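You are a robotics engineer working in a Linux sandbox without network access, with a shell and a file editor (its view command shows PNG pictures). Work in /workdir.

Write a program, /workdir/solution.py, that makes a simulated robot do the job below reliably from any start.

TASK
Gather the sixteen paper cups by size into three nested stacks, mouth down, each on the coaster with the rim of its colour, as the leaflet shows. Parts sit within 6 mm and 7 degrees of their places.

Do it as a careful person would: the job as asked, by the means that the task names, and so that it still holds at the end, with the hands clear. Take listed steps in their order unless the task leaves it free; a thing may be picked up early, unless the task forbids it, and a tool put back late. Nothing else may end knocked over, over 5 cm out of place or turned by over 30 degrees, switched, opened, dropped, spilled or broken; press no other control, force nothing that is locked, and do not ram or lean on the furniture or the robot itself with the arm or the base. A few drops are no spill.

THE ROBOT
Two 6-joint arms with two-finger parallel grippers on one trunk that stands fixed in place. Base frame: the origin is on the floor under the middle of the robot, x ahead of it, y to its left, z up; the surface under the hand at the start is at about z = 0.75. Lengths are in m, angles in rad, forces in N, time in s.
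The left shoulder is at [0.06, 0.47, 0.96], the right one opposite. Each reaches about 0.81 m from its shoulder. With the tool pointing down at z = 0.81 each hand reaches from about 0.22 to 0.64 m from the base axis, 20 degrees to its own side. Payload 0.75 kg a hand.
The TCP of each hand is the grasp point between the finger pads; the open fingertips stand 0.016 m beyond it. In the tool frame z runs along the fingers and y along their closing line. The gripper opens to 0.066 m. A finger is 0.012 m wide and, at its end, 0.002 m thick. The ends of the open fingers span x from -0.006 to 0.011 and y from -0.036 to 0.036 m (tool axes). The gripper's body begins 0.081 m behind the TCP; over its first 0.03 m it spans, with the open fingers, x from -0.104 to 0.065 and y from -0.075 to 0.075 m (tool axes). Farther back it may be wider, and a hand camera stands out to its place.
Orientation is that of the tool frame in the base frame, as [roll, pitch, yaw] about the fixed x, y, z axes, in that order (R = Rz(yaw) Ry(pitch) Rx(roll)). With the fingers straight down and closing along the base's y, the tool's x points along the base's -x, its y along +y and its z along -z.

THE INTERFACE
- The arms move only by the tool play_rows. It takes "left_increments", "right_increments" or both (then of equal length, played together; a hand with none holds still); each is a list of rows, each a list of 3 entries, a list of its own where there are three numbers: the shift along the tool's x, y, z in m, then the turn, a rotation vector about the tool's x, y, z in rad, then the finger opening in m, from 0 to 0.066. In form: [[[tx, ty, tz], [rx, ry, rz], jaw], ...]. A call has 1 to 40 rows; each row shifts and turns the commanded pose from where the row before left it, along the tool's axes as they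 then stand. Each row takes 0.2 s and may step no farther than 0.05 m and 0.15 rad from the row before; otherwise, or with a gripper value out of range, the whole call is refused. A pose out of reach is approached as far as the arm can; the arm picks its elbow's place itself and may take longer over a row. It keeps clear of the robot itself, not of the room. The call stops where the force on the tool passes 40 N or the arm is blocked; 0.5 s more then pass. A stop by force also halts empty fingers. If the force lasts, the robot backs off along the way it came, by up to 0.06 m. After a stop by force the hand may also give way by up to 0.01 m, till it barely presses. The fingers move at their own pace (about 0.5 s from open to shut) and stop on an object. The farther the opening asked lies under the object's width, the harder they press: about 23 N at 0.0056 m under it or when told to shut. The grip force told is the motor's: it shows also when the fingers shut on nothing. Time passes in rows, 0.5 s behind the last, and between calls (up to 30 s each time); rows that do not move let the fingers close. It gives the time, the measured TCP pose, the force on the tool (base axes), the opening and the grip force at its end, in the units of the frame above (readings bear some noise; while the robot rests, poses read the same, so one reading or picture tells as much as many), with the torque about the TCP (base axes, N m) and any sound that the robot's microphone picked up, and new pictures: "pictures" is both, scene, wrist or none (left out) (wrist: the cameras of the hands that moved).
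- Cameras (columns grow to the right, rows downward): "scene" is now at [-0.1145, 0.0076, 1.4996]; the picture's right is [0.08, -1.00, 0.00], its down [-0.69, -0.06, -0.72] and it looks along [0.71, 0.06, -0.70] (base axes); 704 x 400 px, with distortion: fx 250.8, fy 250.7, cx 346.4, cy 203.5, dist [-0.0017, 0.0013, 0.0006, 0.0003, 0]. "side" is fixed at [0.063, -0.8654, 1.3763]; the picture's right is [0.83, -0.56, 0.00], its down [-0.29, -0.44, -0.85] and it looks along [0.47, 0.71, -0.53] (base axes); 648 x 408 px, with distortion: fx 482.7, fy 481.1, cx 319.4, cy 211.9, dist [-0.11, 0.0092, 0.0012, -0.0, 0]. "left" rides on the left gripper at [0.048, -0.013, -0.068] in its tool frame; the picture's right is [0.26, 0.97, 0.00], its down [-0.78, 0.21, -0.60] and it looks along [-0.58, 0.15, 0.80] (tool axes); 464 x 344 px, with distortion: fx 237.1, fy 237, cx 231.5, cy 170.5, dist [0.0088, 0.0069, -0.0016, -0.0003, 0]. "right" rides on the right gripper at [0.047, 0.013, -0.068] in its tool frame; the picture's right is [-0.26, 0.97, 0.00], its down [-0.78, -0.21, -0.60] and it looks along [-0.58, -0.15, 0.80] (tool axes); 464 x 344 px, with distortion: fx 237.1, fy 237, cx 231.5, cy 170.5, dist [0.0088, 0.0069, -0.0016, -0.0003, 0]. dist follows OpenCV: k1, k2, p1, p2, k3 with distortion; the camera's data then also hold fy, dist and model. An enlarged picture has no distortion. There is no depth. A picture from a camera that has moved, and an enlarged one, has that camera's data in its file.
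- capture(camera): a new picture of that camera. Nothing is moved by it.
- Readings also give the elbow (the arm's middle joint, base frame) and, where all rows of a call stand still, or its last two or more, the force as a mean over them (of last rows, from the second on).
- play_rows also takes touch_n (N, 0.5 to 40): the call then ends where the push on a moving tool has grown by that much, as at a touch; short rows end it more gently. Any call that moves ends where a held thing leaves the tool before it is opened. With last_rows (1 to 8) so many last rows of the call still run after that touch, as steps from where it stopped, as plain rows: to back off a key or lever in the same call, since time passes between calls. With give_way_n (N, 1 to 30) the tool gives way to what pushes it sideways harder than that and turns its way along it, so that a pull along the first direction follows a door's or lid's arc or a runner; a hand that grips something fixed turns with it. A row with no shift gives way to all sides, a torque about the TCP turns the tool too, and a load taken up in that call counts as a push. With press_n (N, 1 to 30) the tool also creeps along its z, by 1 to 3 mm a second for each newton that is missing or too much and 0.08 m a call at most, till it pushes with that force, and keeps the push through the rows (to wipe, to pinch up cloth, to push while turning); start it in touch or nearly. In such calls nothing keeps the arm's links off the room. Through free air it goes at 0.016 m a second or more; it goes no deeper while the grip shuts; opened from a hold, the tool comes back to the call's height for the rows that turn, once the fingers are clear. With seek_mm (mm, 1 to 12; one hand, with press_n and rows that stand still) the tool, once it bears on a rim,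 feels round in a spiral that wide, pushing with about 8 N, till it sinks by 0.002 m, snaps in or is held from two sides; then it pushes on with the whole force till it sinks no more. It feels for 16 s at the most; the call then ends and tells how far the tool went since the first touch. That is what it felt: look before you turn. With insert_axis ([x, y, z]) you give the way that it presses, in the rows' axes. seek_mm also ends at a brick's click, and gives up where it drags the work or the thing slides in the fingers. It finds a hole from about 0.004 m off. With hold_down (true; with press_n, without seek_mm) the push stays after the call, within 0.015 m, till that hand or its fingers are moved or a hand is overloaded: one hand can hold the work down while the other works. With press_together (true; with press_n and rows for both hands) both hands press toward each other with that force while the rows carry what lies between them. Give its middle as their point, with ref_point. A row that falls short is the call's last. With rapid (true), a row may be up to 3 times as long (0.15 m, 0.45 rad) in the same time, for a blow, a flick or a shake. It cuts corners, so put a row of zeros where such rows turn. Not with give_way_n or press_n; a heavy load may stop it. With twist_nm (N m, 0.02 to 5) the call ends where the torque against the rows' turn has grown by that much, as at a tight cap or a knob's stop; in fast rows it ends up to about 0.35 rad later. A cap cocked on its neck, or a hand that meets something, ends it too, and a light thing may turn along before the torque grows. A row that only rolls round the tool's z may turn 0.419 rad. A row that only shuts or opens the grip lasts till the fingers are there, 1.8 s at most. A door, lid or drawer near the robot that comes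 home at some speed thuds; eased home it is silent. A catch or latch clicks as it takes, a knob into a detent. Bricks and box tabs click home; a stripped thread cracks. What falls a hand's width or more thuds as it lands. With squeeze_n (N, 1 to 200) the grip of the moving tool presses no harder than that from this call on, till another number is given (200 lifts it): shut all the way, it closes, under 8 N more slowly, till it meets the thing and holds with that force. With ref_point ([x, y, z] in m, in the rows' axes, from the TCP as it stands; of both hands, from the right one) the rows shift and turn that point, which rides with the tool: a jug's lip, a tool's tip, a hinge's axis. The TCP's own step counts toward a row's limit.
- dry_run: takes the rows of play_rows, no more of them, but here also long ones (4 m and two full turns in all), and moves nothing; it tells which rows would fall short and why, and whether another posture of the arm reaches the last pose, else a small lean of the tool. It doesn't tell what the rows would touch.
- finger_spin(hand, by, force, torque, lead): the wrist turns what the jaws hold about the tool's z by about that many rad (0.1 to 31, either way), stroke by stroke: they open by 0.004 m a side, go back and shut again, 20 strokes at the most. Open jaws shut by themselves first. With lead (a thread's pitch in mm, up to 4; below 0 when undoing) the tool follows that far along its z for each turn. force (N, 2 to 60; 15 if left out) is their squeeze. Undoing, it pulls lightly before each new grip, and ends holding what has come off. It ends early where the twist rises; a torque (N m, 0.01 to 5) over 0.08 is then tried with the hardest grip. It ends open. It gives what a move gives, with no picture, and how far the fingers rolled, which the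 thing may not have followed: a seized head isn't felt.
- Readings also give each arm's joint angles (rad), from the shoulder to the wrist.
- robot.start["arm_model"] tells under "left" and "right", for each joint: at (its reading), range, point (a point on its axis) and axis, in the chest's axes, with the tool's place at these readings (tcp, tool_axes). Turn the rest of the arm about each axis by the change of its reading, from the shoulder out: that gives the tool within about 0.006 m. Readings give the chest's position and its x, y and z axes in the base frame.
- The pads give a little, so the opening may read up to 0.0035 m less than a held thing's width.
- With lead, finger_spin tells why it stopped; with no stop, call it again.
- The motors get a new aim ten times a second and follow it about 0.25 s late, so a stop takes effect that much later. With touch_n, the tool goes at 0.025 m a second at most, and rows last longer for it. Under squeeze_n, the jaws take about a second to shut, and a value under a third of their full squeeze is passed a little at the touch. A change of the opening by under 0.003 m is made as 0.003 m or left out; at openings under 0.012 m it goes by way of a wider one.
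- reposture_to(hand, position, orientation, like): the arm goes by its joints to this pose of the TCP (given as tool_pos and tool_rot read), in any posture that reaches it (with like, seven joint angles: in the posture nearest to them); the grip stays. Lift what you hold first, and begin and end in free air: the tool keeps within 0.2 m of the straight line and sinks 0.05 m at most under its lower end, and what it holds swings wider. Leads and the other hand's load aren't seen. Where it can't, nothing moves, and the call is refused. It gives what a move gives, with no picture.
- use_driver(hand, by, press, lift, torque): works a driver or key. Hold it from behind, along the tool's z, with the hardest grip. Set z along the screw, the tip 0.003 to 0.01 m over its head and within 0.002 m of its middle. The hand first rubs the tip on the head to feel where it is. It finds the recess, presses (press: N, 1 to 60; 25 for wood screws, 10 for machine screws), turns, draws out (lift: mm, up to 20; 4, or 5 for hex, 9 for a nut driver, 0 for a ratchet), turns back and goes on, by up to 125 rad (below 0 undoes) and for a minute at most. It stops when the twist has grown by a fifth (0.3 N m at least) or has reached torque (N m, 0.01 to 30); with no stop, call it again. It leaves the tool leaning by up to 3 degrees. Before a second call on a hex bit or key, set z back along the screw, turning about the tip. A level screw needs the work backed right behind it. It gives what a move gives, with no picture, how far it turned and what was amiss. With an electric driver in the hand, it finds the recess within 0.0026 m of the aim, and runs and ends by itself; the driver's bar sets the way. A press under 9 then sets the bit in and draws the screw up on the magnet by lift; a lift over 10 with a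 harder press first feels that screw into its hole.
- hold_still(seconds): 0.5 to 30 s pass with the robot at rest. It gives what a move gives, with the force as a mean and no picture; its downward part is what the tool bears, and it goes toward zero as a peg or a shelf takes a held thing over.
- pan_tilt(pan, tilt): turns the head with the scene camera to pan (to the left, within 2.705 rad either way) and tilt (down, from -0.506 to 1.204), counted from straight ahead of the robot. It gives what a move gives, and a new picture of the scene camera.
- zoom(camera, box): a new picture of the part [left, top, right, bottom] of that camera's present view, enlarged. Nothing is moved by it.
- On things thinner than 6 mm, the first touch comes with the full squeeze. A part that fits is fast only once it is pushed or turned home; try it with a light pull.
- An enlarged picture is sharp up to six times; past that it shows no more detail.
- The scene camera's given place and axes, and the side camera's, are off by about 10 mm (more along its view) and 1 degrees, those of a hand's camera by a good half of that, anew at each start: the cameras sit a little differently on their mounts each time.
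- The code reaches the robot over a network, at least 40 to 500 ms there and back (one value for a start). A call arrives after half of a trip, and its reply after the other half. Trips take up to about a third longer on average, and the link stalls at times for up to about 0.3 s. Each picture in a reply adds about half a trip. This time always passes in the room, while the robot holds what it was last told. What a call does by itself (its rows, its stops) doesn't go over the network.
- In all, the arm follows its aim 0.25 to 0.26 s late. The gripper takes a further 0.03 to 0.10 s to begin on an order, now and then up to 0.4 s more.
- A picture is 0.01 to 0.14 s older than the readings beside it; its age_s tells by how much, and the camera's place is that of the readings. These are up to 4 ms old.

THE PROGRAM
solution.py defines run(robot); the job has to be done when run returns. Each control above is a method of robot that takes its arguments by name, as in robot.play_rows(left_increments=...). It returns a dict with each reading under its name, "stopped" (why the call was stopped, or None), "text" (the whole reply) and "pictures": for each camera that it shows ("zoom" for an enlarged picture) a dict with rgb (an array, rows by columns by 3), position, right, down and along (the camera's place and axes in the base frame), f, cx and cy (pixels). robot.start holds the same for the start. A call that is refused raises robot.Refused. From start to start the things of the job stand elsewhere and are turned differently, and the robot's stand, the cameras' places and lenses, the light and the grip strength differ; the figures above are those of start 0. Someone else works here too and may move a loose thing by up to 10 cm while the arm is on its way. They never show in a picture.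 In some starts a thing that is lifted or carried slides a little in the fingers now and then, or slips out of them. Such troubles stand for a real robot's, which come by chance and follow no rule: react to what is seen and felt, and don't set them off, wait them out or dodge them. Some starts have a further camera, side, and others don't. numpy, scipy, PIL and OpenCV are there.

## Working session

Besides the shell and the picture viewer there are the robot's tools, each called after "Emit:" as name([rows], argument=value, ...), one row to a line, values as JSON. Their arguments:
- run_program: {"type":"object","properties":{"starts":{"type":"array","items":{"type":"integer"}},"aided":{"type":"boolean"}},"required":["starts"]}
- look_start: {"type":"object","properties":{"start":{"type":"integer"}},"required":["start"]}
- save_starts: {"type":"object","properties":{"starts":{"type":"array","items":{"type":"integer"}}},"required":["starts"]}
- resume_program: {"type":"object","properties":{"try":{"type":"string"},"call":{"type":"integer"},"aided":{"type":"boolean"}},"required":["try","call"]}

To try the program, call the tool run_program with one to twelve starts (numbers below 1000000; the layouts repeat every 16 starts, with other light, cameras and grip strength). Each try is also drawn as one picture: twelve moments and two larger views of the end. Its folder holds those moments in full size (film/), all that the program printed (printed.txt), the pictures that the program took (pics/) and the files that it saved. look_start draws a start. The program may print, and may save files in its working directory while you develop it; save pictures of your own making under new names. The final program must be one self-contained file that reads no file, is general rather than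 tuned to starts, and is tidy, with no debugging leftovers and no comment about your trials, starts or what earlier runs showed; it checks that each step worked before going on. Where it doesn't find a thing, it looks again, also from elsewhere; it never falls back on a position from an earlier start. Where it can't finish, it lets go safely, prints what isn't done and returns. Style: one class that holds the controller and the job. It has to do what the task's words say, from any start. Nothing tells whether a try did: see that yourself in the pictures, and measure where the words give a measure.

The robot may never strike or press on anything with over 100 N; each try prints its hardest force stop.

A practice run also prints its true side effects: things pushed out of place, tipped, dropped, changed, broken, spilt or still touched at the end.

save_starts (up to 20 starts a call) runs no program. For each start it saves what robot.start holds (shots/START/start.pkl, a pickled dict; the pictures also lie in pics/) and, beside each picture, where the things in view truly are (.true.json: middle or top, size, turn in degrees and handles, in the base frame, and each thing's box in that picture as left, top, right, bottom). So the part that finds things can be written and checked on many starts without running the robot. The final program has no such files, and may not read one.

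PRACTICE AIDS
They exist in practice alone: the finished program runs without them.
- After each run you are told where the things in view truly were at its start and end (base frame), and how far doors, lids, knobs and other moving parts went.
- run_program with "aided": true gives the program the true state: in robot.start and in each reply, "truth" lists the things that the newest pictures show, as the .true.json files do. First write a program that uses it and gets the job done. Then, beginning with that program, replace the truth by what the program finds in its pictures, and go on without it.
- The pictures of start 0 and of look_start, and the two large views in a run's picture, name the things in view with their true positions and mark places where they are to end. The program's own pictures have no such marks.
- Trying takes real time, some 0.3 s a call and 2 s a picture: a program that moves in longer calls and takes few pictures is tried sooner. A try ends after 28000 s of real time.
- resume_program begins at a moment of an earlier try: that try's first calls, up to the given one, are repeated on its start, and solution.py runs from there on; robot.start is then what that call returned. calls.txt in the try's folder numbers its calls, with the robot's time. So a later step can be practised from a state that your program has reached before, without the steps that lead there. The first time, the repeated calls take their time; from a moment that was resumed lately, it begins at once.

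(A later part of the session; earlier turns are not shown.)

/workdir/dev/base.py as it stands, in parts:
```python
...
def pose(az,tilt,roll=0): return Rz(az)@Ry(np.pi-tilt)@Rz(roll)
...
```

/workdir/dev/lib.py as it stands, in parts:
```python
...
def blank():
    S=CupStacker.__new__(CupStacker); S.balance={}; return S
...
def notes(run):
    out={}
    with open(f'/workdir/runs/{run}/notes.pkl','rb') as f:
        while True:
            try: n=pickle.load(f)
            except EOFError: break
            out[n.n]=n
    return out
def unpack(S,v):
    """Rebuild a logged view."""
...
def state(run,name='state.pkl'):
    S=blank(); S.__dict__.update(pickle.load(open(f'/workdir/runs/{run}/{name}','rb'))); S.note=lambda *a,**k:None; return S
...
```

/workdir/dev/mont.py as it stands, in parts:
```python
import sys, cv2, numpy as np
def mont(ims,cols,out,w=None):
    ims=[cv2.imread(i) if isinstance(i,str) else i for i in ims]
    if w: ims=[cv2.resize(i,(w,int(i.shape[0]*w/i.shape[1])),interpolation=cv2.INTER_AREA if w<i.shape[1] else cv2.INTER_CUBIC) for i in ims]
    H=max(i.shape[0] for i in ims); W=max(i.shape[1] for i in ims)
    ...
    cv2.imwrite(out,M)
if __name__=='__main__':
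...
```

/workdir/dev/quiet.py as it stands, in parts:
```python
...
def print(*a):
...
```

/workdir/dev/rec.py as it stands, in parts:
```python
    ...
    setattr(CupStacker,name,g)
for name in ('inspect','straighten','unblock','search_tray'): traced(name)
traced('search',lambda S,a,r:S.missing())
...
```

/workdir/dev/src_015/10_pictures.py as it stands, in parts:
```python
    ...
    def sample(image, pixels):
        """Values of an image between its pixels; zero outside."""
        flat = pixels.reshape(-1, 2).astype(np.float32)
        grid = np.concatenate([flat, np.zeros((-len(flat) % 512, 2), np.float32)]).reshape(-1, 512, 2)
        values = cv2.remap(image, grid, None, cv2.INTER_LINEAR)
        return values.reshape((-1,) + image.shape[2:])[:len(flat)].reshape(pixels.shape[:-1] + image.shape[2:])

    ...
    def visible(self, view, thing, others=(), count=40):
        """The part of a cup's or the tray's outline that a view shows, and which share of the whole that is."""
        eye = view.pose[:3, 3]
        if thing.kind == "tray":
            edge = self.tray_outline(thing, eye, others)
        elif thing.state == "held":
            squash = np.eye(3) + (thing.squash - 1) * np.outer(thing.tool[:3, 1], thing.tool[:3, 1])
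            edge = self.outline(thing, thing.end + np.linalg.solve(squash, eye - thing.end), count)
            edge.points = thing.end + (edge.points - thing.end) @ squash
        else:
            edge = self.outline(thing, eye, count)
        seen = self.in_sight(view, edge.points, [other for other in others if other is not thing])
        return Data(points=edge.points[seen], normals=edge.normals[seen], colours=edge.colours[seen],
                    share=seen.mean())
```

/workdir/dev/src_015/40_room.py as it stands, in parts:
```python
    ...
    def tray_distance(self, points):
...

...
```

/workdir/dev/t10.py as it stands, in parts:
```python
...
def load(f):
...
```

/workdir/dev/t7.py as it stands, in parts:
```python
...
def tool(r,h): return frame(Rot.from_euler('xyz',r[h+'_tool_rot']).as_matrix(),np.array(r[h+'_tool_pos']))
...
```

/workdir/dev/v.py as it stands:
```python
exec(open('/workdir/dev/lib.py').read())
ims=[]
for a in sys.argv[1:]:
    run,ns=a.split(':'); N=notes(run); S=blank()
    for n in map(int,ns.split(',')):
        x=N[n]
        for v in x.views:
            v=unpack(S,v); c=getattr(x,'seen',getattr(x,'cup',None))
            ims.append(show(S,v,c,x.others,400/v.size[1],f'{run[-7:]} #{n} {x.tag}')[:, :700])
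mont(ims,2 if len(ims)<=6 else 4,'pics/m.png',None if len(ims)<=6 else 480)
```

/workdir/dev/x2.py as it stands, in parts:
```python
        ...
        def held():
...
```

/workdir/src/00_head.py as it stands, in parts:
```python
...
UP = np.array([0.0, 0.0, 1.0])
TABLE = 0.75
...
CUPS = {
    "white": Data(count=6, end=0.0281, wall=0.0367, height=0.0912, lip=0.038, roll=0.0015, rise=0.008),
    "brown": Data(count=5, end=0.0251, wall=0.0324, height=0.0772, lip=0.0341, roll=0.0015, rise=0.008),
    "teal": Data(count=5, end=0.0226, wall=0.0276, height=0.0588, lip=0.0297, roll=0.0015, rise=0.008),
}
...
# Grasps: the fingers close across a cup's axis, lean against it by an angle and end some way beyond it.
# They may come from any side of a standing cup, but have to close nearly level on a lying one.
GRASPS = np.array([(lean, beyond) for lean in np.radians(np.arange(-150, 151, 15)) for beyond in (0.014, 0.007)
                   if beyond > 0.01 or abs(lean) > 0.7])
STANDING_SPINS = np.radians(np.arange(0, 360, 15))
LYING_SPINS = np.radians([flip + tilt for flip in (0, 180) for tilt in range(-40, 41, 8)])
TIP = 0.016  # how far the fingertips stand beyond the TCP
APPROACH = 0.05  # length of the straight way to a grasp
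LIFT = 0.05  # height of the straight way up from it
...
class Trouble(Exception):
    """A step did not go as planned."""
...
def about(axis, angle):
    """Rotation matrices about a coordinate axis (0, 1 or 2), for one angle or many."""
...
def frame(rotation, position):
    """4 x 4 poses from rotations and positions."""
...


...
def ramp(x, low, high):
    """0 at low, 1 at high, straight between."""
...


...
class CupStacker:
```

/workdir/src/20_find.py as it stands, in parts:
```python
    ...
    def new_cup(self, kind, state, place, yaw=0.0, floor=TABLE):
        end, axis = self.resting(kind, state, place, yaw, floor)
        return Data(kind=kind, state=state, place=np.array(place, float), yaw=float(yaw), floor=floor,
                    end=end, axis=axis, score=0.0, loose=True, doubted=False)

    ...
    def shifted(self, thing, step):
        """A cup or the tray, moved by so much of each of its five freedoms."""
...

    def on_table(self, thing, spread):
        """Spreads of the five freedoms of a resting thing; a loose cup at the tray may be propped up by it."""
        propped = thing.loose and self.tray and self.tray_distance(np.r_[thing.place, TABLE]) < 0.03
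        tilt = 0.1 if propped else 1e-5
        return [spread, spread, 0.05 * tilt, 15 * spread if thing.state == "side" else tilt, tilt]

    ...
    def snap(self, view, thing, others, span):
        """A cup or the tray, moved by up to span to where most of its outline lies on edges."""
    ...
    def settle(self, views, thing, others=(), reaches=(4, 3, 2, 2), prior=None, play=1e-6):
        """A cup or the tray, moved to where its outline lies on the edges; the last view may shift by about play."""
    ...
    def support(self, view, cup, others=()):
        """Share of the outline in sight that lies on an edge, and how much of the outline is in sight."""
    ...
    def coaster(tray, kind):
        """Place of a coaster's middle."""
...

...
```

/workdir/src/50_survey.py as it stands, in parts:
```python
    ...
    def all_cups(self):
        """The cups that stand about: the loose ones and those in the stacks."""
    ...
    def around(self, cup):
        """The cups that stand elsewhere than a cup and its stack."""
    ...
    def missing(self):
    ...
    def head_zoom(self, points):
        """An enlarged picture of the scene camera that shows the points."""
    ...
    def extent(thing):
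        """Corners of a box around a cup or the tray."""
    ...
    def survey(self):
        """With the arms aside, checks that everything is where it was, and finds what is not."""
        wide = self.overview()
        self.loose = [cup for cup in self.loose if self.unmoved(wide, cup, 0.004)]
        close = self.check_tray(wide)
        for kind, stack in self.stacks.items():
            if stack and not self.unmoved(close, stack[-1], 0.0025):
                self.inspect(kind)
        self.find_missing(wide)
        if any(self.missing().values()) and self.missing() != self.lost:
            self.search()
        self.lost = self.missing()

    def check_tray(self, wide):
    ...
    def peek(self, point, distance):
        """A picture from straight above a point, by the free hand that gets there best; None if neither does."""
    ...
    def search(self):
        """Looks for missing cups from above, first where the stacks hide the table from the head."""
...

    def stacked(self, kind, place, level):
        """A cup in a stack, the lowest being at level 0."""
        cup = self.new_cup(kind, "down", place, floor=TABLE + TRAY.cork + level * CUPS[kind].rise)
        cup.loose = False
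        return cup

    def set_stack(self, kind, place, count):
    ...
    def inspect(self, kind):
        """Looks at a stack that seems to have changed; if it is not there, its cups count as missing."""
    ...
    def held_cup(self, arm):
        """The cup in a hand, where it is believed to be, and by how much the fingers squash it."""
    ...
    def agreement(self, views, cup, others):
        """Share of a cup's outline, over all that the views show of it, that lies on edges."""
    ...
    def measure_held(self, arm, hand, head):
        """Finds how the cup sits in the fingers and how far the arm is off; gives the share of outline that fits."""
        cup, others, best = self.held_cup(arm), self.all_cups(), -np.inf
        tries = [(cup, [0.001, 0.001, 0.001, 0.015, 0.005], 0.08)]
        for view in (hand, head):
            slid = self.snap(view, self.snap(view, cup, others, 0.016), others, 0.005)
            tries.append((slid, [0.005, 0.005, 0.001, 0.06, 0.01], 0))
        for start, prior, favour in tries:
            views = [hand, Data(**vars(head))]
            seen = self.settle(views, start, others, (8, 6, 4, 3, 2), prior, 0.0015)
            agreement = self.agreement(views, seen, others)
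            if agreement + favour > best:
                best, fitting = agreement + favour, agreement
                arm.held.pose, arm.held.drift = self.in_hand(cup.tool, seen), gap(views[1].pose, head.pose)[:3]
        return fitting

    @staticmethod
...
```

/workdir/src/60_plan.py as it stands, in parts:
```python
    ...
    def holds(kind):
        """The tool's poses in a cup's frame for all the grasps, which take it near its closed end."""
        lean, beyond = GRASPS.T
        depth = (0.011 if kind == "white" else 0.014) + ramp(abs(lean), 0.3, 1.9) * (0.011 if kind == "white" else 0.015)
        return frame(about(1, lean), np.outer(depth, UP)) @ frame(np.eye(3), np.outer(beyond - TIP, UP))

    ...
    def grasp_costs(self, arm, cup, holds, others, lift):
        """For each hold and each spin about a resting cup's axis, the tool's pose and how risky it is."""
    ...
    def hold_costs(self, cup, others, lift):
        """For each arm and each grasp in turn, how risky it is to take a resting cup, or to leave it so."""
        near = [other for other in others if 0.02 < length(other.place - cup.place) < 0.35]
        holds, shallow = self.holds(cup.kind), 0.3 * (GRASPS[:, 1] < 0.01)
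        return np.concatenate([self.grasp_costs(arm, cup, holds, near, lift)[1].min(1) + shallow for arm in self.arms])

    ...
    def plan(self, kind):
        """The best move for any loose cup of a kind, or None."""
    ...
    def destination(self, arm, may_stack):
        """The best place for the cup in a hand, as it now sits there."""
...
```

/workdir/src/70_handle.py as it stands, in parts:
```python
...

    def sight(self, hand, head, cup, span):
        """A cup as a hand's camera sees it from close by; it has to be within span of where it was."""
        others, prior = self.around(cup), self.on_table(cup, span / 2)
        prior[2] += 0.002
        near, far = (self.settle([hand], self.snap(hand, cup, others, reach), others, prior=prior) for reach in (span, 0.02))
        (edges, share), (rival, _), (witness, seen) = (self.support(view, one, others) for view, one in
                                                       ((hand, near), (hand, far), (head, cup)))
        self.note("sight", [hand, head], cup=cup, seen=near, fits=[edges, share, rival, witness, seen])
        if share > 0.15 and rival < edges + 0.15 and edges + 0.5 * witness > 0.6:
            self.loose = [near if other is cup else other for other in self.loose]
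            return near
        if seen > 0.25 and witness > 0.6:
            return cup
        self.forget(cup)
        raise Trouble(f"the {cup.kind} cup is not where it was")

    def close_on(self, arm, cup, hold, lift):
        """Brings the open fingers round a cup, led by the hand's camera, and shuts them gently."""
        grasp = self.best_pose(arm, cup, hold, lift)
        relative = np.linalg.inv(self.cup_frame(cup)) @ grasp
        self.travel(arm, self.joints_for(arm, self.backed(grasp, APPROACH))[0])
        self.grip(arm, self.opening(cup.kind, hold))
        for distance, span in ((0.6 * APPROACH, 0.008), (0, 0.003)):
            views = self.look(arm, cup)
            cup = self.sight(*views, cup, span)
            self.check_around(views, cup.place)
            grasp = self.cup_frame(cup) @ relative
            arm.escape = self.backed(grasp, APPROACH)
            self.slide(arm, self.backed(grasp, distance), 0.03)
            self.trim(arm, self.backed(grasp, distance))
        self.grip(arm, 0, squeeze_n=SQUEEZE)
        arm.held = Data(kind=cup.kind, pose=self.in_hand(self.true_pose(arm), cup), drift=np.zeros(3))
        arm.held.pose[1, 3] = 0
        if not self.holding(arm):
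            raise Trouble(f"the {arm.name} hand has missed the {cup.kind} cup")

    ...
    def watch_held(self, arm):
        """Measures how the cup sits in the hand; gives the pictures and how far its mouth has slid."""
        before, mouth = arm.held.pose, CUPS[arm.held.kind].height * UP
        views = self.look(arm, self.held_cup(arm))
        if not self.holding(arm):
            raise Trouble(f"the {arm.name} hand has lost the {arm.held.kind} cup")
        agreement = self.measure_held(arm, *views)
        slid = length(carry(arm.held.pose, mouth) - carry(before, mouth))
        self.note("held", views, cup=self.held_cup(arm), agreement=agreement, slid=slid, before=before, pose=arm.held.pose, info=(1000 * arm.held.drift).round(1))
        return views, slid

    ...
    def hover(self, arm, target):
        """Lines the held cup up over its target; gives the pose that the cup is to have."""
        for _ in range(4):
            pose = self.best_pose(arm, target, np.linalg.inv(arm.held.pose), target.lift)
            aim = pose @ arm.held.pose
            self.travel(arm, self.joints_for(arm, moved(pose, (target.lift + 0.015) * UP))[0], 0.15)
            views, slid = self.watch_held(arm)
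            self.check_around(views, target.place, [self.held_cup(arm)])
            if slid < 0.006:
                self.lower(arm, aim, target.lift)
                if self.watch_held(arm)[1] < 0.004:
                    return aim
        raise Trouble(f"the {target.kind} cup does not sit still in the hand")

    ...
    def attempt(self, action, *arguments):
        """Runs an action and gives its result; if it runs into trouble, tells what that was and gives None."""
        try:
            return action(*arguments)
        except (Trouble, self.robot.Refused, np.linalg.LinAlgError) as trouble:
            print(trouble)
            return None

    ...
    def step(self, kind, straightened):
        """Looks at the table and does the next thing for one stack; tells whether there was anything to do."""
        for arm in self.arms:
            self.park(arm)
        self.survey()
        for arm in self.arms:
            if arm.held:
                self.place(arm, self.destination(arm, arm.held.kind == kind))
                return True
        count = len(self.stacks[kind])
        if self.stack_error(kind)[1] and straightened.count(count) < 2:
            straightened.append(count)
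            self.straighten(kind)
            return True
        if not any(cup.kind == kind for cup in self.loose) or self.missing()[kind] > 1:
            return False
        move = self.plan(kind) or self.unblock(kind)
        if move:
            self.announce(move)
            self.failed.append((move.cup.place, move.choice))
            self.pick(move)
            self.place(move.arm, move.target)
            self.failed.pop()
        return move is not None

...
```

```bash
cd /workdir && cat > dev/t31.py <<'E'
exec(open('/workdir/dev/lib.py').read())
o=[x for x in pickle.load(open('/tmp/t30_28.pkl','rb'))+pickle.load(open('/tmp/t30_34.pkl','rb')) if not np.isfinite(x[7])]
o.append((31,'teal','side',0.565,0.005,np.radians(59),0,0))
for n,kind,st,x,y,yaw,_,_ in o:
    S=state(f'016_start{n}'); S.failed=[]; S.loose=[]
    for k in CUPS:
        S.set_stack(k,S.coaster(S.tray,k),CUPS[k].count if k!=kind else 4)
        if k==kind: break
    for c in S.all_cups(): c.loose=False
    c=S.new_cup(kind,st,[x,y],yaw); res=[]
    for extra,beyond in ((0,0.007),(0.016,0.007),(0.016,0.0),(0,0.0)):
        lean=np.radians(np.arange(-165,166,7.5))
        depth=(0.011 if kind=="white" else 0.014)+ramp(abs(lean),0.3,1.9)*(0.011 if kind=="white" else 0.015)+extra
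        holds=frame(about(1,lean),np.outer(depth,UP))@frame(np.eye(3),(beyond-TIP)*UP)
        cs=np.array([S.grasp_costs(a,c,holds,S.all_cups(),LIFT)[1].min(1) for a in S.arms])
        a,i=np.unravel_index(cs.argmin(),cs.shape)
        res.append(f'{"LR"[a]}{np.degrees(lean[i]):5.0f} {cs.min():4.1f}' if np.isfinite(cs.min()) else '     -     ')
    print(n,kind,st,np.round([x,y],2),round(np.degrees(yaw)%360),'|'.join(res))
E
python dev/t31.py
```

```text
30 teal side [0.67 0.1 ] 94      -     |     -     |L -120  3.7|     -     
30 teal side [0.61 0.03] 91      -     |     -     |L -128  2.5|L  128  5.0
31 teal side [0.67 0.1 ] 71      -     |     -     |     -     |     -     
32 teal side [0.64 0.02] 83      -     |     -     |     -     |     -     
32 teal side [0.7 0.1] 77      -     |     -     |     -     |     -     
32 teal side [0.67 0.04] 73      -     |     -     |     -     |     -     
32 teal side [0.67 0.12] 59      -     |L   98  5.6|L   98  3.0|L   98  3.8
33 teal side [0.72 0.14] 31      -     |     -     |     -     |L   68  4.6
34 white down [0.68 0.04] 354      -     |     -     |     -     |L  -68  2.2
34 teal side [0.62 0.05] 74      -     |L  105  5.3|L  105  2.7|L  105  3.7
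34 teal side [0.64 0.05] 63      -     |     -     |     -     |     -     
36 brown side [ 0.62 -0.01] 182      -     |     -     |     -     |     -     
37 teal side [0.65 0.1 ] 79      -     |L -105  5.2|L -112  2.6|L -105  3.6
37 teal side [0.67 0.15] 54      -     |L   90  5.5|L   90  2.9|L   90  3.7
37 teal side [0.65 0.11] 87      -     |L  128  4.2|L -120  2.4|L -105  3.8
38 white down [0.7  0.06] 12      -     |     -     |     -     |L  -53  1.5
38 brown side [ 0.72 -0.04] 178      -     |     -     |R -150  4.0|     -     
38 brown side [0.67 0.04] 184      -     |     -     |     -     |     -     
38 brown side [ 0.68 -0.05] 159      -     |R -128  3.1|R -120  2.2|R  128  2.5
39 teal side [0.65 0.01] 68      -     |     -     |     -     |     -     
31 teal side [0.56 0.  ] 59      -     |     -     |L  120  4.0|     -     
```

```bash
cd /workdir && python - <<'E'
import re,glob,numpy as np
rows=[]
for f in sorted(glob.glob('runs/015_start*/printed.txt')+glob.glob('runs/016_start*/log.txt')):
    prev=False
    for l in open(f):
        m=re.search(r'#(\d+) .*sight.*fits=(\[.*\])',l)
        if m: rows.append((f[5:16],int(m[1]),prev,*eval(m[2])))
        prev=bool(m)
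print(len(rows))
for r in rows:
    e,s,rv,w,sn=r[3:]
    w2=w*np.clip((sn-0.1)/0.2,0,1)
    t=(e+0.5*w2)*(s>0.15 and rv<e+0.15)
    if t<0.72: print(r,'trust %.2f'%t,'w %.2f'%w2)
h=[]
for f in sorted(glob.glob('runs/015_start*/printed.txt')+glob.glob('runs/016_start*/log.txt')):
    for l in open(f):
        m=re.search(r'#(\d+) .*held.*slid=([\d.]+) agreement=([\d.]+)',l)
        if m: h.append((f[5:16],int(m[1]),float(m[2]),float(m[3])))
a=np.array([x[2:] for x in h]); print(len(h),np.percentile(a[:,1],[0,0.5,2,10,50]),np.percentile(a[:,0],[50,90,98,99.5,100]))
print([x for x in h if x[3]<0.5 or x[2]>7])
E
```

```text
1085
('015_start18', 63, False, 0.02, 0.87, 0.08, 0.02, 0.83) trust 0.03 w 0.02
('015_start23', 29, False, 0.2, 0.73, 0.2, 0.04, 0.61) trust 0.22 w 0.04
('015_start27', 80, True, 0.44, 0.5, 0.34, 0.45, 0.39) trust 0.67 w 0.45
('016_start29', 65, False, 0.25, 0.97, 0.25, 0.91, 0.12) trust 0.30 w 0.09
('016_start29', 67, False, 0.22, 0.97, 0.24, 0.9, 0.12) trust 0.26 w 0.09
('016_start29', 69, False, 0.64, 0.98, 0.63, 0.46, 0.12) trust 0.66 w 0.05
('016_start31', 1, False, 0.03, 0.85, 0.1, 0.01, 0.91) trust 0.03 w 0.01
('016_start32', 92, True, 0.33, 0.45, 0.23, 0.29, 0.32) trust 0.47 w 0.29
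('016_start33', 1, False, 0.07, 0.93, 0.07, 0.02, 0.95) trust 0.08 w 0.02
('016_start33', 192, True, 0.65, 1.0, 0.61, 0.5, 0.12) trust 0.68 w 0.05
('016_start35', 78, True, 0.51, 0.64, 0.41, 0.29, 0.36) trust 0.66 w 0.29
('016_start37', 12, False, 0.02, 0.9, 0.03, 0.02, 0.94) trust 0.03 w 0.02
('016_start38', 2, True, 0.58, 0.66, 0.58, 0.24, 0.24) trust 0.66 w 0.17
('016_start38', 77, False, 0.13, 0.79, 0.95, 0.11, 0.35) trust 0.00 w 0.11
('016_start38', 167, True, 0.52, 1.0, 0.55, 0.31, 0.32) trust 0.68 w 0.31
('016_start39', 70, False, 0.06, 0.78, 0.03, 0.01, 0.63) trust 0.07 w 0.01
2042 [0.   0.45 0.62 0.71 0.87] [ 0.3     1.5     3.218   5.8795 25.6   ]
[('015_start17', 10, 7.9, 0.45), ('015_start17', 11, 11.4, 0.6), ('015_start18', 80, 1.1, 0.45), ('015_start22', 72, 1.1, 0.24), ('015_start22', 86, 2.0, 0.48), ('015_start27', 66, 1.0, 0.36), ('015_start27', 67, 13.6, 0.85), ('015_start27', 81, 0.8, 0.48), ('015_start27', 82, 0.2, 0.34), ('015_start27', 83, 0.6, 0.44), ('015_start27', 84, 0.3, 0.46), ('016_start28', 123, 9.2, 0.8), ('016_start29', 130, 0.5, 0.48), ('016_start30', 31, 8.5, 0.77), ('016_start33', 62, 25.6, 0.45), ('016_start34', 103, 9.3, 0.85), ('016_start35', 72, 0.9, 0.49), ('016_start36', 67, 1.0, 0.0), ('016_start36', 68, 0.2, 0.0), ('016_start36', 69, 0.4, 0.0), ('016_start36', 80, 1.5, 0.43), ('016_start36', 81, 0.2, 0.37), ('016_start37', 45, 10.2, 0.68), ('016_start38', 84, 13.8, 0.89), ('016_start39', 4, 1.2, 0.49), ('016_start39', 5, 1.1, 0.46)]
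```

```bash
cd /workdir && grep -B4 -A4 "#67 t" runs/016_start36/log.txt | cut -c1-170; grep -B4 -A4 "#62 t" runs/016_start33/log.txt | cut -c1-170;  grep -B4 -A3 "#66 t" runs/015_start27/printed.txt | cut -c1-170; python dev/v.py 016_start36:67 016_start33:62 015_start27:66
```

```text
brown up [ 0.52 -0.37] right lean -135/14 cost 4.12 -> side [ 0.37 -0.11] 150
   #64 t=720 sight d=[ 0.  -1.9  0.5] dyaw=0.0 fits=[0.95, 0.73, 0.95, 0.61, 0.72]
   #65 t=726 sight d=[-0.5  0.  -0.8] dyaw=0.0 fits=[1.0, 0.6, 1.0, 0.39, 0.69]
   #66 t=734 held sq=0.92 d=[ 0.1  0.3 -0.6] turn=[-0.1 -0.2 -0.1] slid=0.5 agreement=0.82 info=[0.7 0.8 1. ]
   #67 t=742 held sq=0.92 d=[ 0.6  0.5 -0.1] turn=[ 0.  -0.2  0. ] slid=1.0 agreement=0.0 info=[-0.   0.5 -0.1]
   #68 t=745 held sq=0.92 d=[ 0.  -0.   0.1] turn=[-0.  -0.1 -0. ] slid=0.2 agreement=0.0 info=[0. 0. 0.]
   #69 t=755 held sq=0.92 d=[ 0.3 -0.2 -0.3] turn=[0.  0.1 0. ] slid=0.4 agreement=0.0 info=[0. 0. 0.]
brown side [ 0.37 -0.11] right lean -60/14 cost 1.08 -> seat
   #70 t=776 sight d=[ 0.9  1.4 -1. ] dyaw=-0.9 fits=[0.93, 0.7, 0.93, 0.18, 1.0]
the right arm was stopped: injected slip
   #61 t=808 find info=missing [1, 0, 0] found 
  > destination
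  < destination False side [ 0.34 -0.17]
   #62 t=830 held sq=0.89 d=[14.6 -0.6 19.5] turn=[ 0.4 -0.9  0.8] slid=25.6 agreement=0.45 info=[0.8 0.1 0.2]
   #63 t=833 held sq=0.88 d=[-0.1  1.5  7.5] turn=[-0.   1.5 -0.1] slid=5.9 agreement=0.65 info=[2.1 1.3 1. ]
   #64 t=837 held sq=0.88 d=[ 0.8  0.3 -0.3] turn=[0.  0.5 0. ] slid=1.0 agreement=0.65 info=[1.6 1.6 0.7]
   #65 t=842 held sq=0.88 d=[-1.8 -0.4 -1.9] turn=[ 0.1 -1.7  0.1] slid=0.7 agreement=0.71 info=[0.8 1.5 0.1]
   #66 t=856 find info=missing [1, 1, 0] found brown side [ 0.343  -0.1734] 180 s=0.95
   #63 t=683 stack d=[-0.2  1.7  0.4] dyaw=0.0 agreement=0.96 info=floor 0.0244 axis [-0.0009 -0.0035 -1.    ] off [-1.7  1.1]
brown up [ 0.5 -0.3] right lean -135/14 cost 4.23 -> side [ 0.47 -0.26] 330
   #64 t=717 sight d=[-0.8 -2.2 -0.2] dyaw=0.0 fits=[0.96, 0.69, 0.96, 0.96, 0.38]
   #65 t=720 sight d=[-0.6  0.8 -0. ] dyaw=0.0 fits=[0.99, 0.48, 0.99, 0.02, 0.24]
   #66 t=728 held sq=0.91 d=[ 0.8 -0.2 -0.2] turn=[-0.  -0.2 -0. ] slid=1.0 agreement=0.36 info=[ 1.1 -0.7  1.5]
   #67 t=734 held sq=0.89 d=[-12.5  -0.   -6.6] turn=[ 0.3 -0.5  0.3] slid=13.6 agreement=0.85 info=[-0.3 -0.2  0.1]
   #68 t=737 held sq=0.89 d=[-0.2  0.2 -0.1] turn=[ 0.1 -0.   0.1] slid=0.4 agreement=0.82 info=[-0.4 -0.4  0.5]
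   #69 t=740 held sq=0.89 d=[-0.1 -0.  -0.3] turn=[0.  0.1 0. ] slid=0.4 agreement=0.8 info=[ 0.2 -0.1  0.8]
```

View /workdir/pics/m.png

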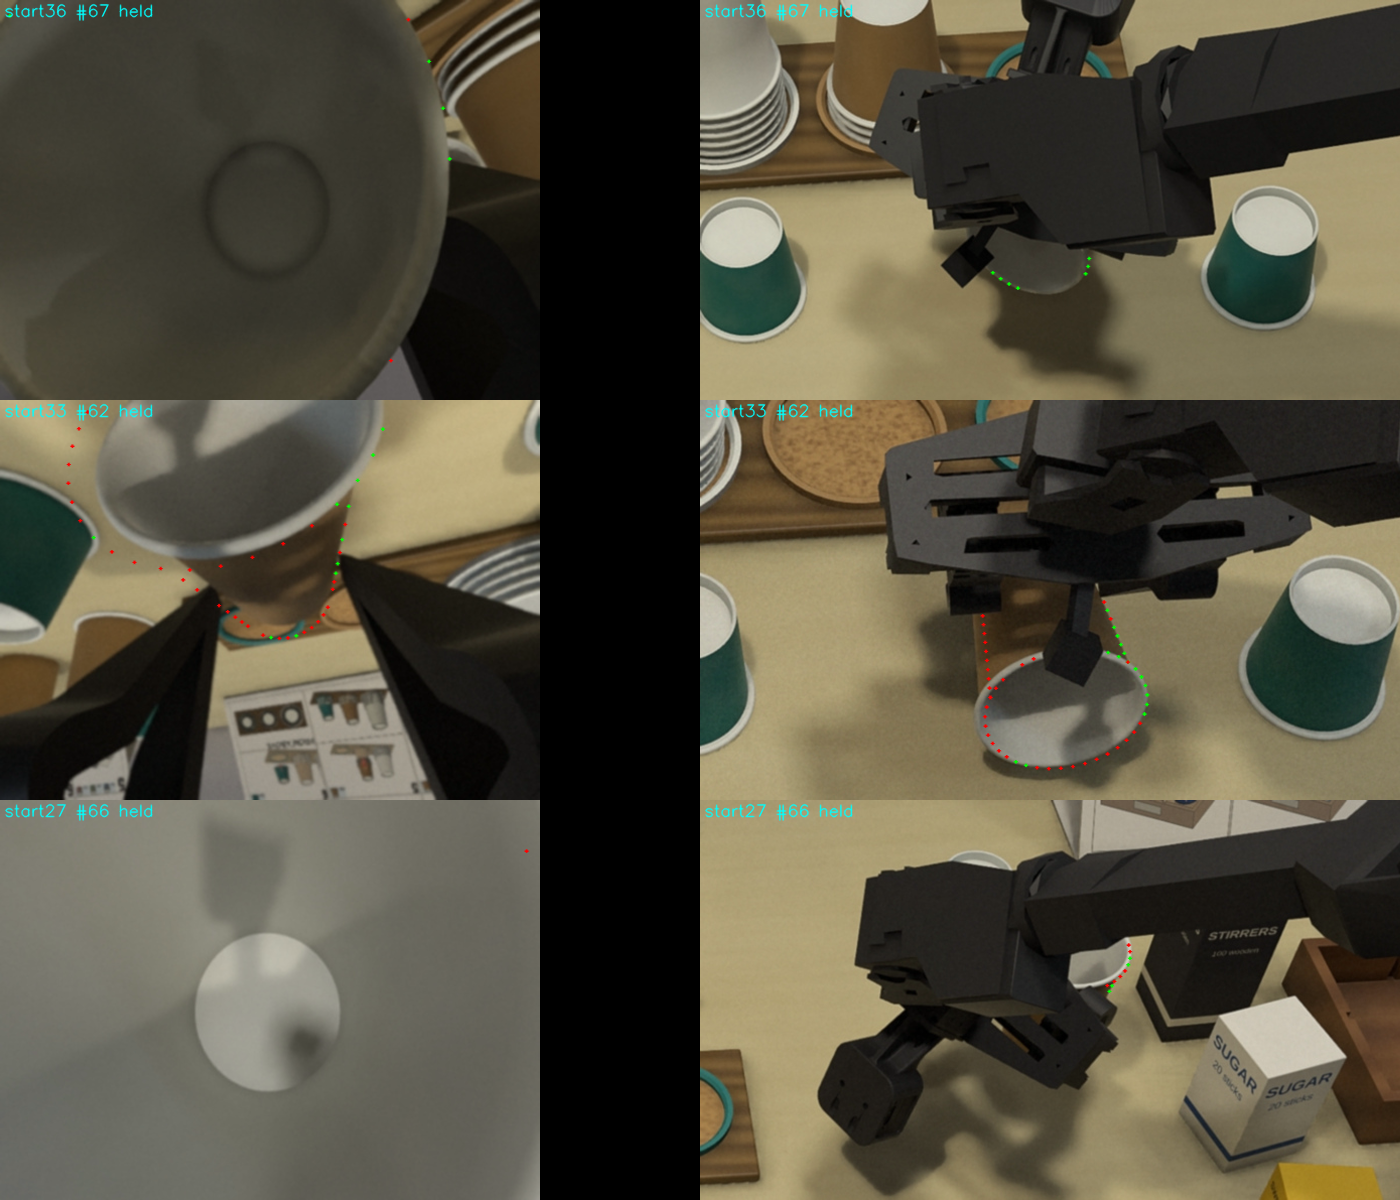

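```bash
cd /workdir && python - <<'E'
import re,glob,numpy as np
h=[]
for f in sorted(glob.glob('runs/015_start*/printed.txt')+glob.glob('runs/016_start*/log.txt')):
    seat=False;k=0
    for l in open(f):
        if ' lean ' in l: seat=l.strip().endswith('seat');k=0
        if '< destination' in l: seat='True' in l;k=1
        m=re.search(r'#(\d+) .*held.*slid=([\d.]+) agreement=([\d.]+)',l)
        if m:
            if seat and k>0: h.append((float(m[3]),f[5:16],int(m[1])))
            k+=1
print(len(h),sorted(h)[:12])

def sub(f,a,b):
    s=open('src/'+f).read(); assert s.count(a)==1,(f,a,s.count(a)); open('src/'+f,'w').write(s.replace(a,b))
# empty outlines
sub('10_pictures.py','''np.zeros((-len(flat) % 512, 2), np.float32)''','''np.zeros((512 - len(flat) % 512, 2), np.float32)''')
sub('10_pictures.py','''                    share=seen.mean())''','''                    share=seen.sum() / max(len(seen), 1))''')
sub('70_handle.py','''except (Trouble, self.robot.Refused, np.linalg.LinAlgError) as trouble:''','''except Exception as trouble:''')
# a fallen cup may have nested itself; cups at the tray are measured from above
sub('50_survey.py','''        if any(self.missing().values()) and self.missing() != self.lost:
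            self.search()
        self.lost = self.missing()
''','''        if self.missing() != self.lost:
            for kind, stack in self.stacks.items():
                if stack and self.missing()[kind]:
                    self.inspect(kind)
            self.search()
        self.lost = self.missing()
        self.loose = [self.look_closer(cup) if self.propped(cup) and not cup.measured else cup for cup in self.loose]
''')
sub('50_survey.py','''    def stacked(self, kind, place, level):''','''    def look_closer(self, cup):
        """A cup that may be propped up, as the head and a hand's camera over it show it."""
        cup.measured = True
        hand = self.peek(np.r_[cup.place, TABLE + 0.05], 0.22)
        if not hand:
            return cup
        views, others = [self.head_zoom(self.extent(cup)), hand], self.around(cup)
        sight = self.head.pose[:3, 3] - cup.end
        lifted = [self.shifted(cup, np.r_[sight * (TABLE + height - cup.floor) / sight[2], 0, 0]) for height in (0, 0.008, 0.016)]
        tries = [self.settle(views, self.snap(hand, one, others, 0.01), others, (8, 6, 4, 3, 2), play=0.001) for one in lifted]
        return max([cup] + tries, key=lambda one: self.agreement(views, one, others))

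    def stacked(self, kind, place, level):''')
sub('20_find.py','''score=0.0, loose=True, doubted=False)''','''score=0.0, loose=True, doubted=False, measured=False)''')
sub('20_find.py','''    def on_table(self, thing, spread):
        """Spreads of the five freedoms of a resting thing; a loose cup at the tray may be propped up by it."""
        propped = thing.loose and self.tray and self.tray_distance(np.r_[thing.place, TABLE]) < 0.03
        tilt = 0.1 if propped else 1e-5
''','''    def propped(self, thing):
        """Whether a thing is a loose cup so near the tray that it may rest on it."""
        return thing.loose and self.tray and self.tray_distance(np.r_[thing.place, TABLE]) < 0.03

    def on_table(self, thing, spread):
        """Spreads of the five freedoms of a resting thing."""
        tilt = 0.1 if self.propped(thing) else 1e-5
''')
# sight
sub('70_handle.py','''    def sight(self, hand, head, cup, span):
        """A cup as a hand's camera sees it from close by; it has to be within span of where it was."""''','''    def sight(self, hand, head, cup, span, least):
        """A cup as a hand's camera sees it from close by, within span of where it was and with the least trust."""''')
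sub('70_handle.py','''        if share > 0.15 and rival < edges + 0.15 and edges + 0.5 * witness > 0.6:
''','''        witness *= ramp(seen, 0.1, 0.3)
        trust = (edges + 0.5 * witness) * (share > 0.15 and rival < edges + 0.15)
        if trust > 0.6:
''')
sub('70_handle.py','''        if seen > 0.25 and witness > 0.6:
''','''        if trust > least or witness > 0.6:
''')
sub('70_handle.py','''        for distance, span in ((0.6 * APPROACH, 0.008), (0, 0.003)):''','''        for distance, span, least in ((0.6 * APPROACH, 0.008, 0.6), (0, 0.003, 0.35)):''')
sub('70_handle.py','''self.sight(*views, cup, span)''','''self.sight(*views, cup, span, least)''')
# held cup
sub('50_survey.py','''        """Finds how the cup sits in the fingers and how far the arm is off; gives the share of outline that fits."""
        cup, others, best = self.held_cup(arm), self.all_cups(), -np.inf
''','''        """Finds how the cup sits in the fingers and how far the arm is off, if the pictures show it."""
        cup, others, best = self.held_cup(arm), self.all_cups(), 0.35
        arm.held.seen = False
''')
sub('50_survey.py','''                best, fitting = agreement + favour, agreement
''','''                best, arm.held.seen = agreement + favour, agreement > 0.45
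''')
sub('50_survey.py','''        return fitting
''','')
sub('70_handle.py','''        agreement = self.measure_held(arm, *views)
''','''        self.measure_held(arm, *views)
''')
sub('70_handle.py','''cup=self.held_cup(arm), agreement=agreement, slid''','''cup=self.held_cup(arm), agreement=self.agreement(views, self.held_cup(arm), self.all_cups()) * (1 if arm.held.seen else -1), slid''')
sub('70_handle.py','''drift=np.zeros(3))''','''drift=np.zeros(3), seen=True)''')
sub('70_handle.py','''                if self.watch_held(arm)[1] < 0.004:
                    return aim
        raise Trouble(f"the {target.kind} cup does not sit still in the hand")''','''                if self.watch_held(arm)[1] < 0.004 and (arm.held.seen or target.loose):
                    return aim
        raise Trouble(f"the {target.kind} cup is not seen to sit still in the hand")''')
sub('70_handle.py','''self.destination(arm, arm.held.kind == kind))''','''self.destination(arm, arm.held.kind == kind and arm.held.seen))''')
# last-resort grasps
sub('00_head.py','''# They may come from any side of a standing cup, but have to close nearly level on a lying one.
GRASPS = np.array([(lean, beyond) for lean in np.radians(np.arange(-150, 151, 15)) for beyond in (0.014, 0.007)
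                   if beyond > 0.01 or abs(lean) > 0.7])
''','''# Those that end less far beyond it, or lie nearer to the mouth, reach farther at some more risk.
# They may come from any side of a standing cup, but have to close nearly level on a lying one.
GRASPS = np.array([(lean, beyond, mouthward * (abs(lean) > 1.5), risk) for lean in np.radians(np.arange(-150, 151, 15))
                   for beyond, mouthward, risk in ((0.014, 0, 0), (0.007, 0, 0.3), (0.003, 0.016, 4))
                   if risk == 0 or abs(lean) > 0.7])
''')
sub('60_plan.py','''        holds, shallow = self.holds(cup.kind), 0.3 * (GRASPS[:, 1] < 0.01)
        return np.concatenate([self.grasp_costs(arm, cup, holds, near, lift)[1].min(1) + shallow for arm in self.arms])''','''        holds, risks = self.holds(cup.kind), GRASPS[:, 3]
        return np.concatenate([self.grasp_costs(arm, cup, holds, near, lift)[1].min(1) + risks for arm in self.arms])''')
sub('50_survey.py','''        lean, beyond = GRASPS.T
        depth = (0.011 if kind == "white" else 0.014) + ramp(abs(lean), 0.3, 1.9) * (0.011 if kind == "white" else 0.015)
''','''        lean, beyond, mouthward, _ = GRASPS.T
        steep = ramp(abs(lean), 0.3, 1.9)
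        depth = 0.011 + 0.011 * steep if kind == "white" else 0.014 + 0.015 * steep + mouthward
''')
E
sed -i "s/^traced('search',.*//; s/for name in ('inspect','straighten','unblock','search_tray')/for name in ('inspect','straighten','unblock','search_tray','peek')/" dev/rec.py
cat >> dev/rec.py <<'E'
_lc=CupStacker.look_closer
def look_closer(S,cup):
    r=_lc(S,cup); print(f'  < look_closer d={1000*(r.end-cup.end).round(4)} axis {cup.axis} -> {r.axis} floor {r.floor-TABLE:.4f}'); return r
CupStacker.look_closer=look_closer
_at=CupStacker.attempt
def attempt(S,action,*a):
    def g(*a):
        try: return action(*a)
        except Trouble: raise
        except Exception: print('EXC',traceback.format_exc()); raise
    return _at(S,g,*a)
CupStacker.attempt=attempt
E
python dev/t31.py >/dev/null 2>&1; cat > dev/t32.py <<'E'
exec(open('/workdir/dev/lib.py').read())
o=[x for x in pickle.load(open('/tmp/t30_28.pkl','rb'))+pickle.load(open('/tmp/t30_34.pkl','rb')) if not np.isfinite(x[7])]
o.append((31,'teal','side',0.565,0.005,np.radians(59),0,0))
for n,kind,st,x,y,yaw,_,_ in o:
    S=state(f'016_start{n}'); S.failed=[]
    for k in CUPS:
        S.set_stack(k,S.coaster(S.tray,k),CUPS[k].count if k!=kind else 4)
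        if k==kind: break
    S.loose=[S.new_cup(kind,st,[x,y],yaw)]; t=time.time(); m=S.plan(kind)
    print(n,kind,st,'-' if m is None else f'{m.arm.name} {np.degrees(GRASPS[m.choice%len(GRASPS)][0]):.0f} {m.cost:.1f} {time.time()-t:.1f}s',end=' | ')
E
python dev/t32.py
```

```text
1130 [(0.45, '015_start17', 10), (0.46, '016_start39', 5), (0.49, '016_start39', 4), (0.53, '016_start39', 27), (0.59, '016_start39', 6), (0.6, '015_start17', 11), (0.6, '016_start39', 26), (0.62, '015_start16', 4), (0.62, '015_start24', 20), (0.62, '015_start27', 5), (0.62, '016_start36', 20), (0.62, '016_start39', 25)]Traceback (most recent call last):
  File "<stdin>", line 108, in <module>
  File "<stdin>", line 15, in sub
AssertionError: ('50_survey.py', '        lean, beyond = GRASPS.T\n        depth = (0.011 if kind == "white" else 0.014) + ramp(abs(lean), 0.3, 1.9) * (0.011 if kind == "white" else 0.015)\n', 0)
Traceback (most recent call last):
  File "/workdir/dev/t32.py", line 9, in <module>
    S.loose=[S.new_cup(kind,st,[x,y],yaw)]; t=time.time(); m=S.plan(kind)
                                                             ~~~~~~^^^^^^
  File "<string>", line 1540, in plan
  File "<string>", line 1540, in <genexpr>
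  File "<string>", line 1521, in route
  File "<string>", line 1497, in taking_costs
  File "<string>", line 1492, in hold_costs
  File "<string>", line 1413, in holds
ValueError: too many values to unpack (expected 2)
```

```bash
cd /workdir && python - <<'E'
def sub(f,a,b):
    s=open('src/'+f).read(); assert s.count(a)==1,(f,a,s.count(a)); open('src/'+f,'w').write(s.replace(a,b))
sub('60_plan.py','''        lean, beyond = GRASPS.T
        depth = (0.011 if kind == "white" else 0.014) + ramp(abs(lean), 0.3, 1.9) * (0.011 if kind == "white" else 0.015)
''','''        lean, beyond, mouthward, _ = GRASPS.T
        steep = ramp(abs(lean), 0.3, 1.9)
        depth = 0.011 + 0.011 * steep if kind == "white" else 0.014 + 0.015 * steep + mouthward
''')
sub('50_survey.py','''agreement + favour, agreement > 0.45''','''agreement + favour, True''')
E
python dev/t32.py; python dev/v.py 016_start39:5,27
```

```text
30 teal side left -120 16.3 22.3s | 30 teal side left 135 14.7 19.8s | 31 teal side - | 32 teal side - | 32 teal side - | 32 teal side - | 32 teal side left -90 15.2 21.3s | 33 teal side - | 34 white down - | 34 teal side left 105 15.0 18.9s | 34 teal side - | 36 brown side - | 37 teal side left -105 14.8 20.1s | 37 teal side left -90 15.1 19.6s | 37 teal side left -120 14.3 20.0s | 38 white down left -60 10.6 0.8s | 38 brown side - | 38 brown side - | 38 brown side right 120 13.9 13.7s | 39 teal side - | 31 teal side left 120 16.3 19.7s | 
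```

View /workdir/pics/m.png

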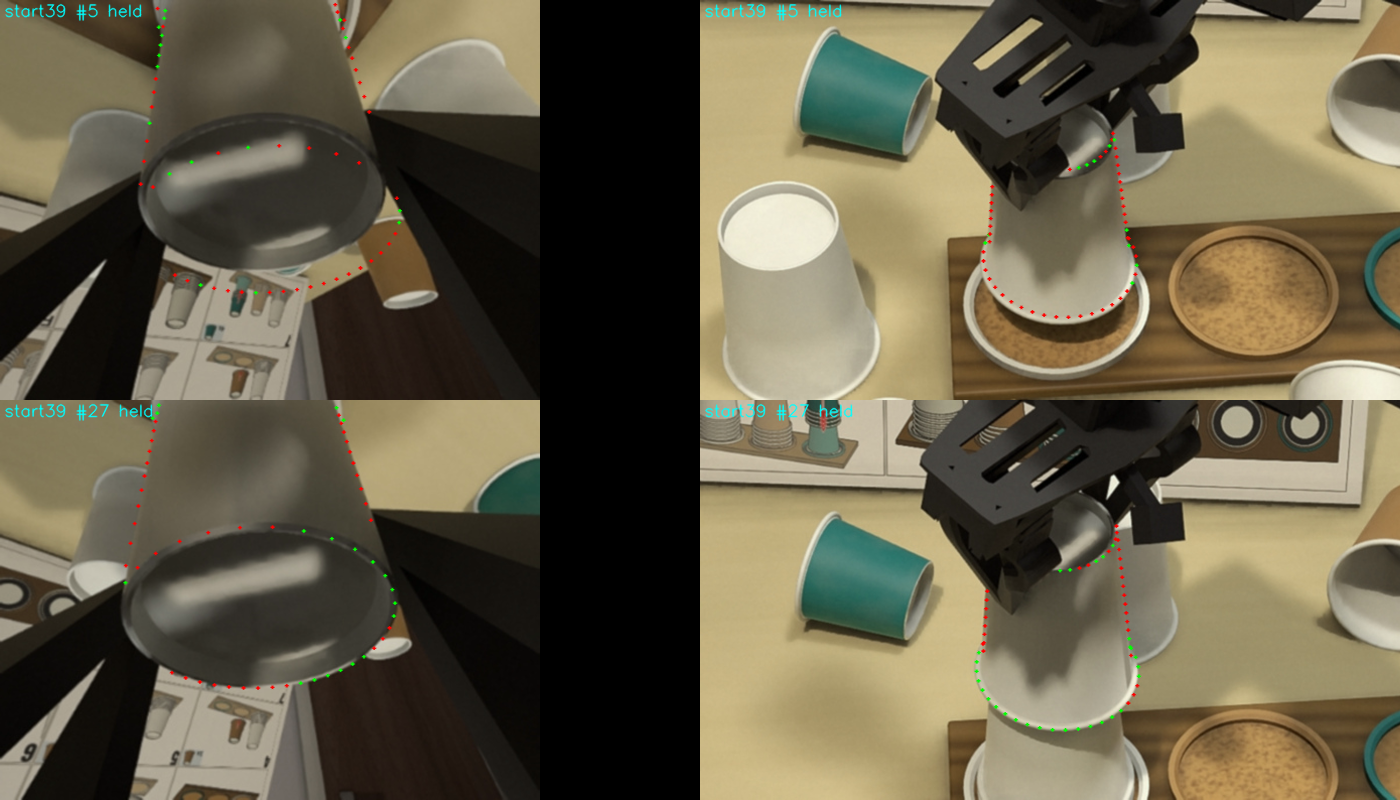

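```bash
cd /workdir && sed -n 3,12p runs/016_start39/log.txt | cut -c1-170; cat > dev/t33.py <<'E'
exec(open('/workdir/dev/lib.py').read())
run=sys.argv[1]; N=notes(run); S=blank(); S.tray=None
for n in map(int,sys.argv[2:]):
    x=N[n]; hand,head=[unpack(S,v) for v in x.views]; cup=x.cup; others=x.others
    tries=[(cup,[0.001,0.001,0.001,0.015,0.005],'same')]
    for view in (hand,head):
        tries.append((S.snap(view,S.snap(view,cup,others,0.016),others,0.005),[0.005,0.005,0.001,0.06,0.01],view.name))
    for st in ([0.004,0,0,0,0],[-0.004,0,0,0,0],[0,0.004,0,0,0],[0,-0.004,0,0,0],[0.004,0.004,0,0,0]):
        tries.append((S.shifted(cup,np.array(st,float)),[0.005,0.005,0.001,0.06,0.01],str(st[:2])))
    for start,prior,name in tries:
        views=[hand,Data(**vars(head))]
        seen=S.settle(views,start,others,(8,6,4,3,2),prior,0.0015)
        R=cup.tool[:3,:3]
        print(n,name,'start',(1000*(start.end-cup.end)@R).round(1),'->',(1000*(seen.end-cup.end)@R).round(1),np.degrees((seen.axis-cup.axis)@R).round(1),'%.2f'%S.agreement(views,seen,others),np.round([S.support(v,seen,others) for v in views],2).tolist())
E
python dev/t33.py 016_start39 4 5
```

```text
white down [ 0.68 -0.37] right lean -15/14 cost 0.29 -> seat
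   #1 t=157 sight d=[-0.6 -0.8 -1.2] dyaw=0.0 fits=[0.69, 0.82, 0.69, 0.59, 0.85]
   #2 t=166 sight d=[ 0.4 -0.2 -1.5] dyaw=0.0 fits=[0.67, 0.83, 0.67, 0.36, 0.77]
   #3 t=177 held sq=0.94 d=[ 0.1 -0.5 -2. ] turn=[-0.  -0.2  0. ] slid=2.0 agreement=0.57 info=[ 1.8 -0.3  1.4]
   #4 t=184 held sq=0.91 d=[-0.   0.9  0.2] turn=[-0.1  0.5  0. ] slid=1.2 agreement=0.49 info=[-2.8  0.9 -1.7]
   #5 t=192 held sq=0.91 d=[-0.4  0.1  0.6] turn=[-0.  1.  0.] slid=1.1 agreement=0.46 info=[-2.5  1.5 -1.9]
   #6 t=203 held sq=0.93 d=[ 1.7 -0.9  6. ] turn=[-0.2  0.2  0.1] slid=6.2 agreement=0.59 info=[-1.1  1.5 -0.5]
the white cup has shifted on the way down
!! DROP white at [ 0.527 -0.128  0.934] axis [-0.03 -0.01 -1.  ] t=213 width 0.0
the right arm was stopped: injected slip
4 same start [0. 0. 0.] -> [-0.2 -0.3  0.3] [ 0.2  0.2 -0.1] 0.53 [[0.43, 0.7], [0.65, 0.64]]
4 right start [ 2.1 -0.   6.3] -> [ 2.  -0.5  6.4] [ 0.7  0.6 -0.2] 0.56 [[0.53, 0.67], [0.59, 0.64]]
4 scene start [ 0.4 -0.   4.9] -> [1.4 0.6 3.2] [ 0.3 -0.4 -0.1] 0.54 [[0.45, 0.66], [0.62, 0.64]]
4 [0.004, 0] start [ 4.  0. -0.] -> [2.9 0.4 2.4] [-0.2  0.1  0. ] 0.50 [[0.4, 0.64], [0.6, 0.65]]
4 [-0.004, 0] start [-4. -0.  0.] -> [-1.5  0.1 -1.2] [ 1.4  0.5 -0.4] 0.44 [[0.45, 0.67], [0.42, 0.62]]
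4 [0, 0.004] start [0. 0. 4.] -> [1.1 0.3 3.5] [ 0.5 -0.2 -0.1] 0.52 [[0.42, 0.66], [0.61, 0.64]]
4 [0, -0.004] start [-0. -0. -4.] -> [-0.7  0.2 -1.1] [ 1.   0.5 -0.3] 0.43 [[0.45, 0.67], [0.41, 0.62]]
4 [0.004, 0.004] start [4. 0. 4.] -> [ 2.2 -0.1  6.1] [ 0.8  0.4 -0.2] 0.55 [[0.51, 0.67], [0.58, 0.64]]
5 same start [0. 0. 0.] -> [-0.1 -0.   0.4] [ 0.1  0.  -0. ] 0.47 [[0.37, 0.71], [0.58, 0.63]]
5 right start [-0.9 -0.   6.4] -> [-0.9 -1.1  6.9] [ 2.3  0.4 -0.7] 0.51 [[0.48, 0.74], [0.54, 0.64]]
5 scene start [-0.   0.   5.7] -> [ 1.1 -0.2  6.3] [ 0.7 -0.3 -0.2] 0.48 [[0.46, 0.69], [0.51, 0.64]]
5 [0.004, 0] start [4. 0. 0.] -> [2.7 0.3 2.3] [-0.  -0.2  0. ] 0.48 [[0.39, 0.64], [0.58, 0.63]]
5 [-0.004, 0] start [-4. -0. -0.] -> [-2.4  0.6 -0.7] [ 1.9 -0.3 -0.6] 0.45 [[0.32, 0.67], [0.58, 0.64]]
5 [0, 0.004] start [0. 0. 4.] -> [0.1 0.1 3.1] [ 1.7  0.4 -0.5] 0.49 [[0.43, 0.66], [0.55, 0.63]]
5 [0, -0.004] start [-0. -0. -4.] -> [-1.   0.1 -1.5] [ 1.2  0.8 -0.4] 0.44 [[0.31, 0.67], [0.59, 0.62]]
5 [0.004, 0.004] start [4. 0. 4.] -> [ 2.8 -0.1  5.7] [ 0.1  0.4 -0. ] 0.53 [[0.5, 0.66], [0.56, 0.63]]
```

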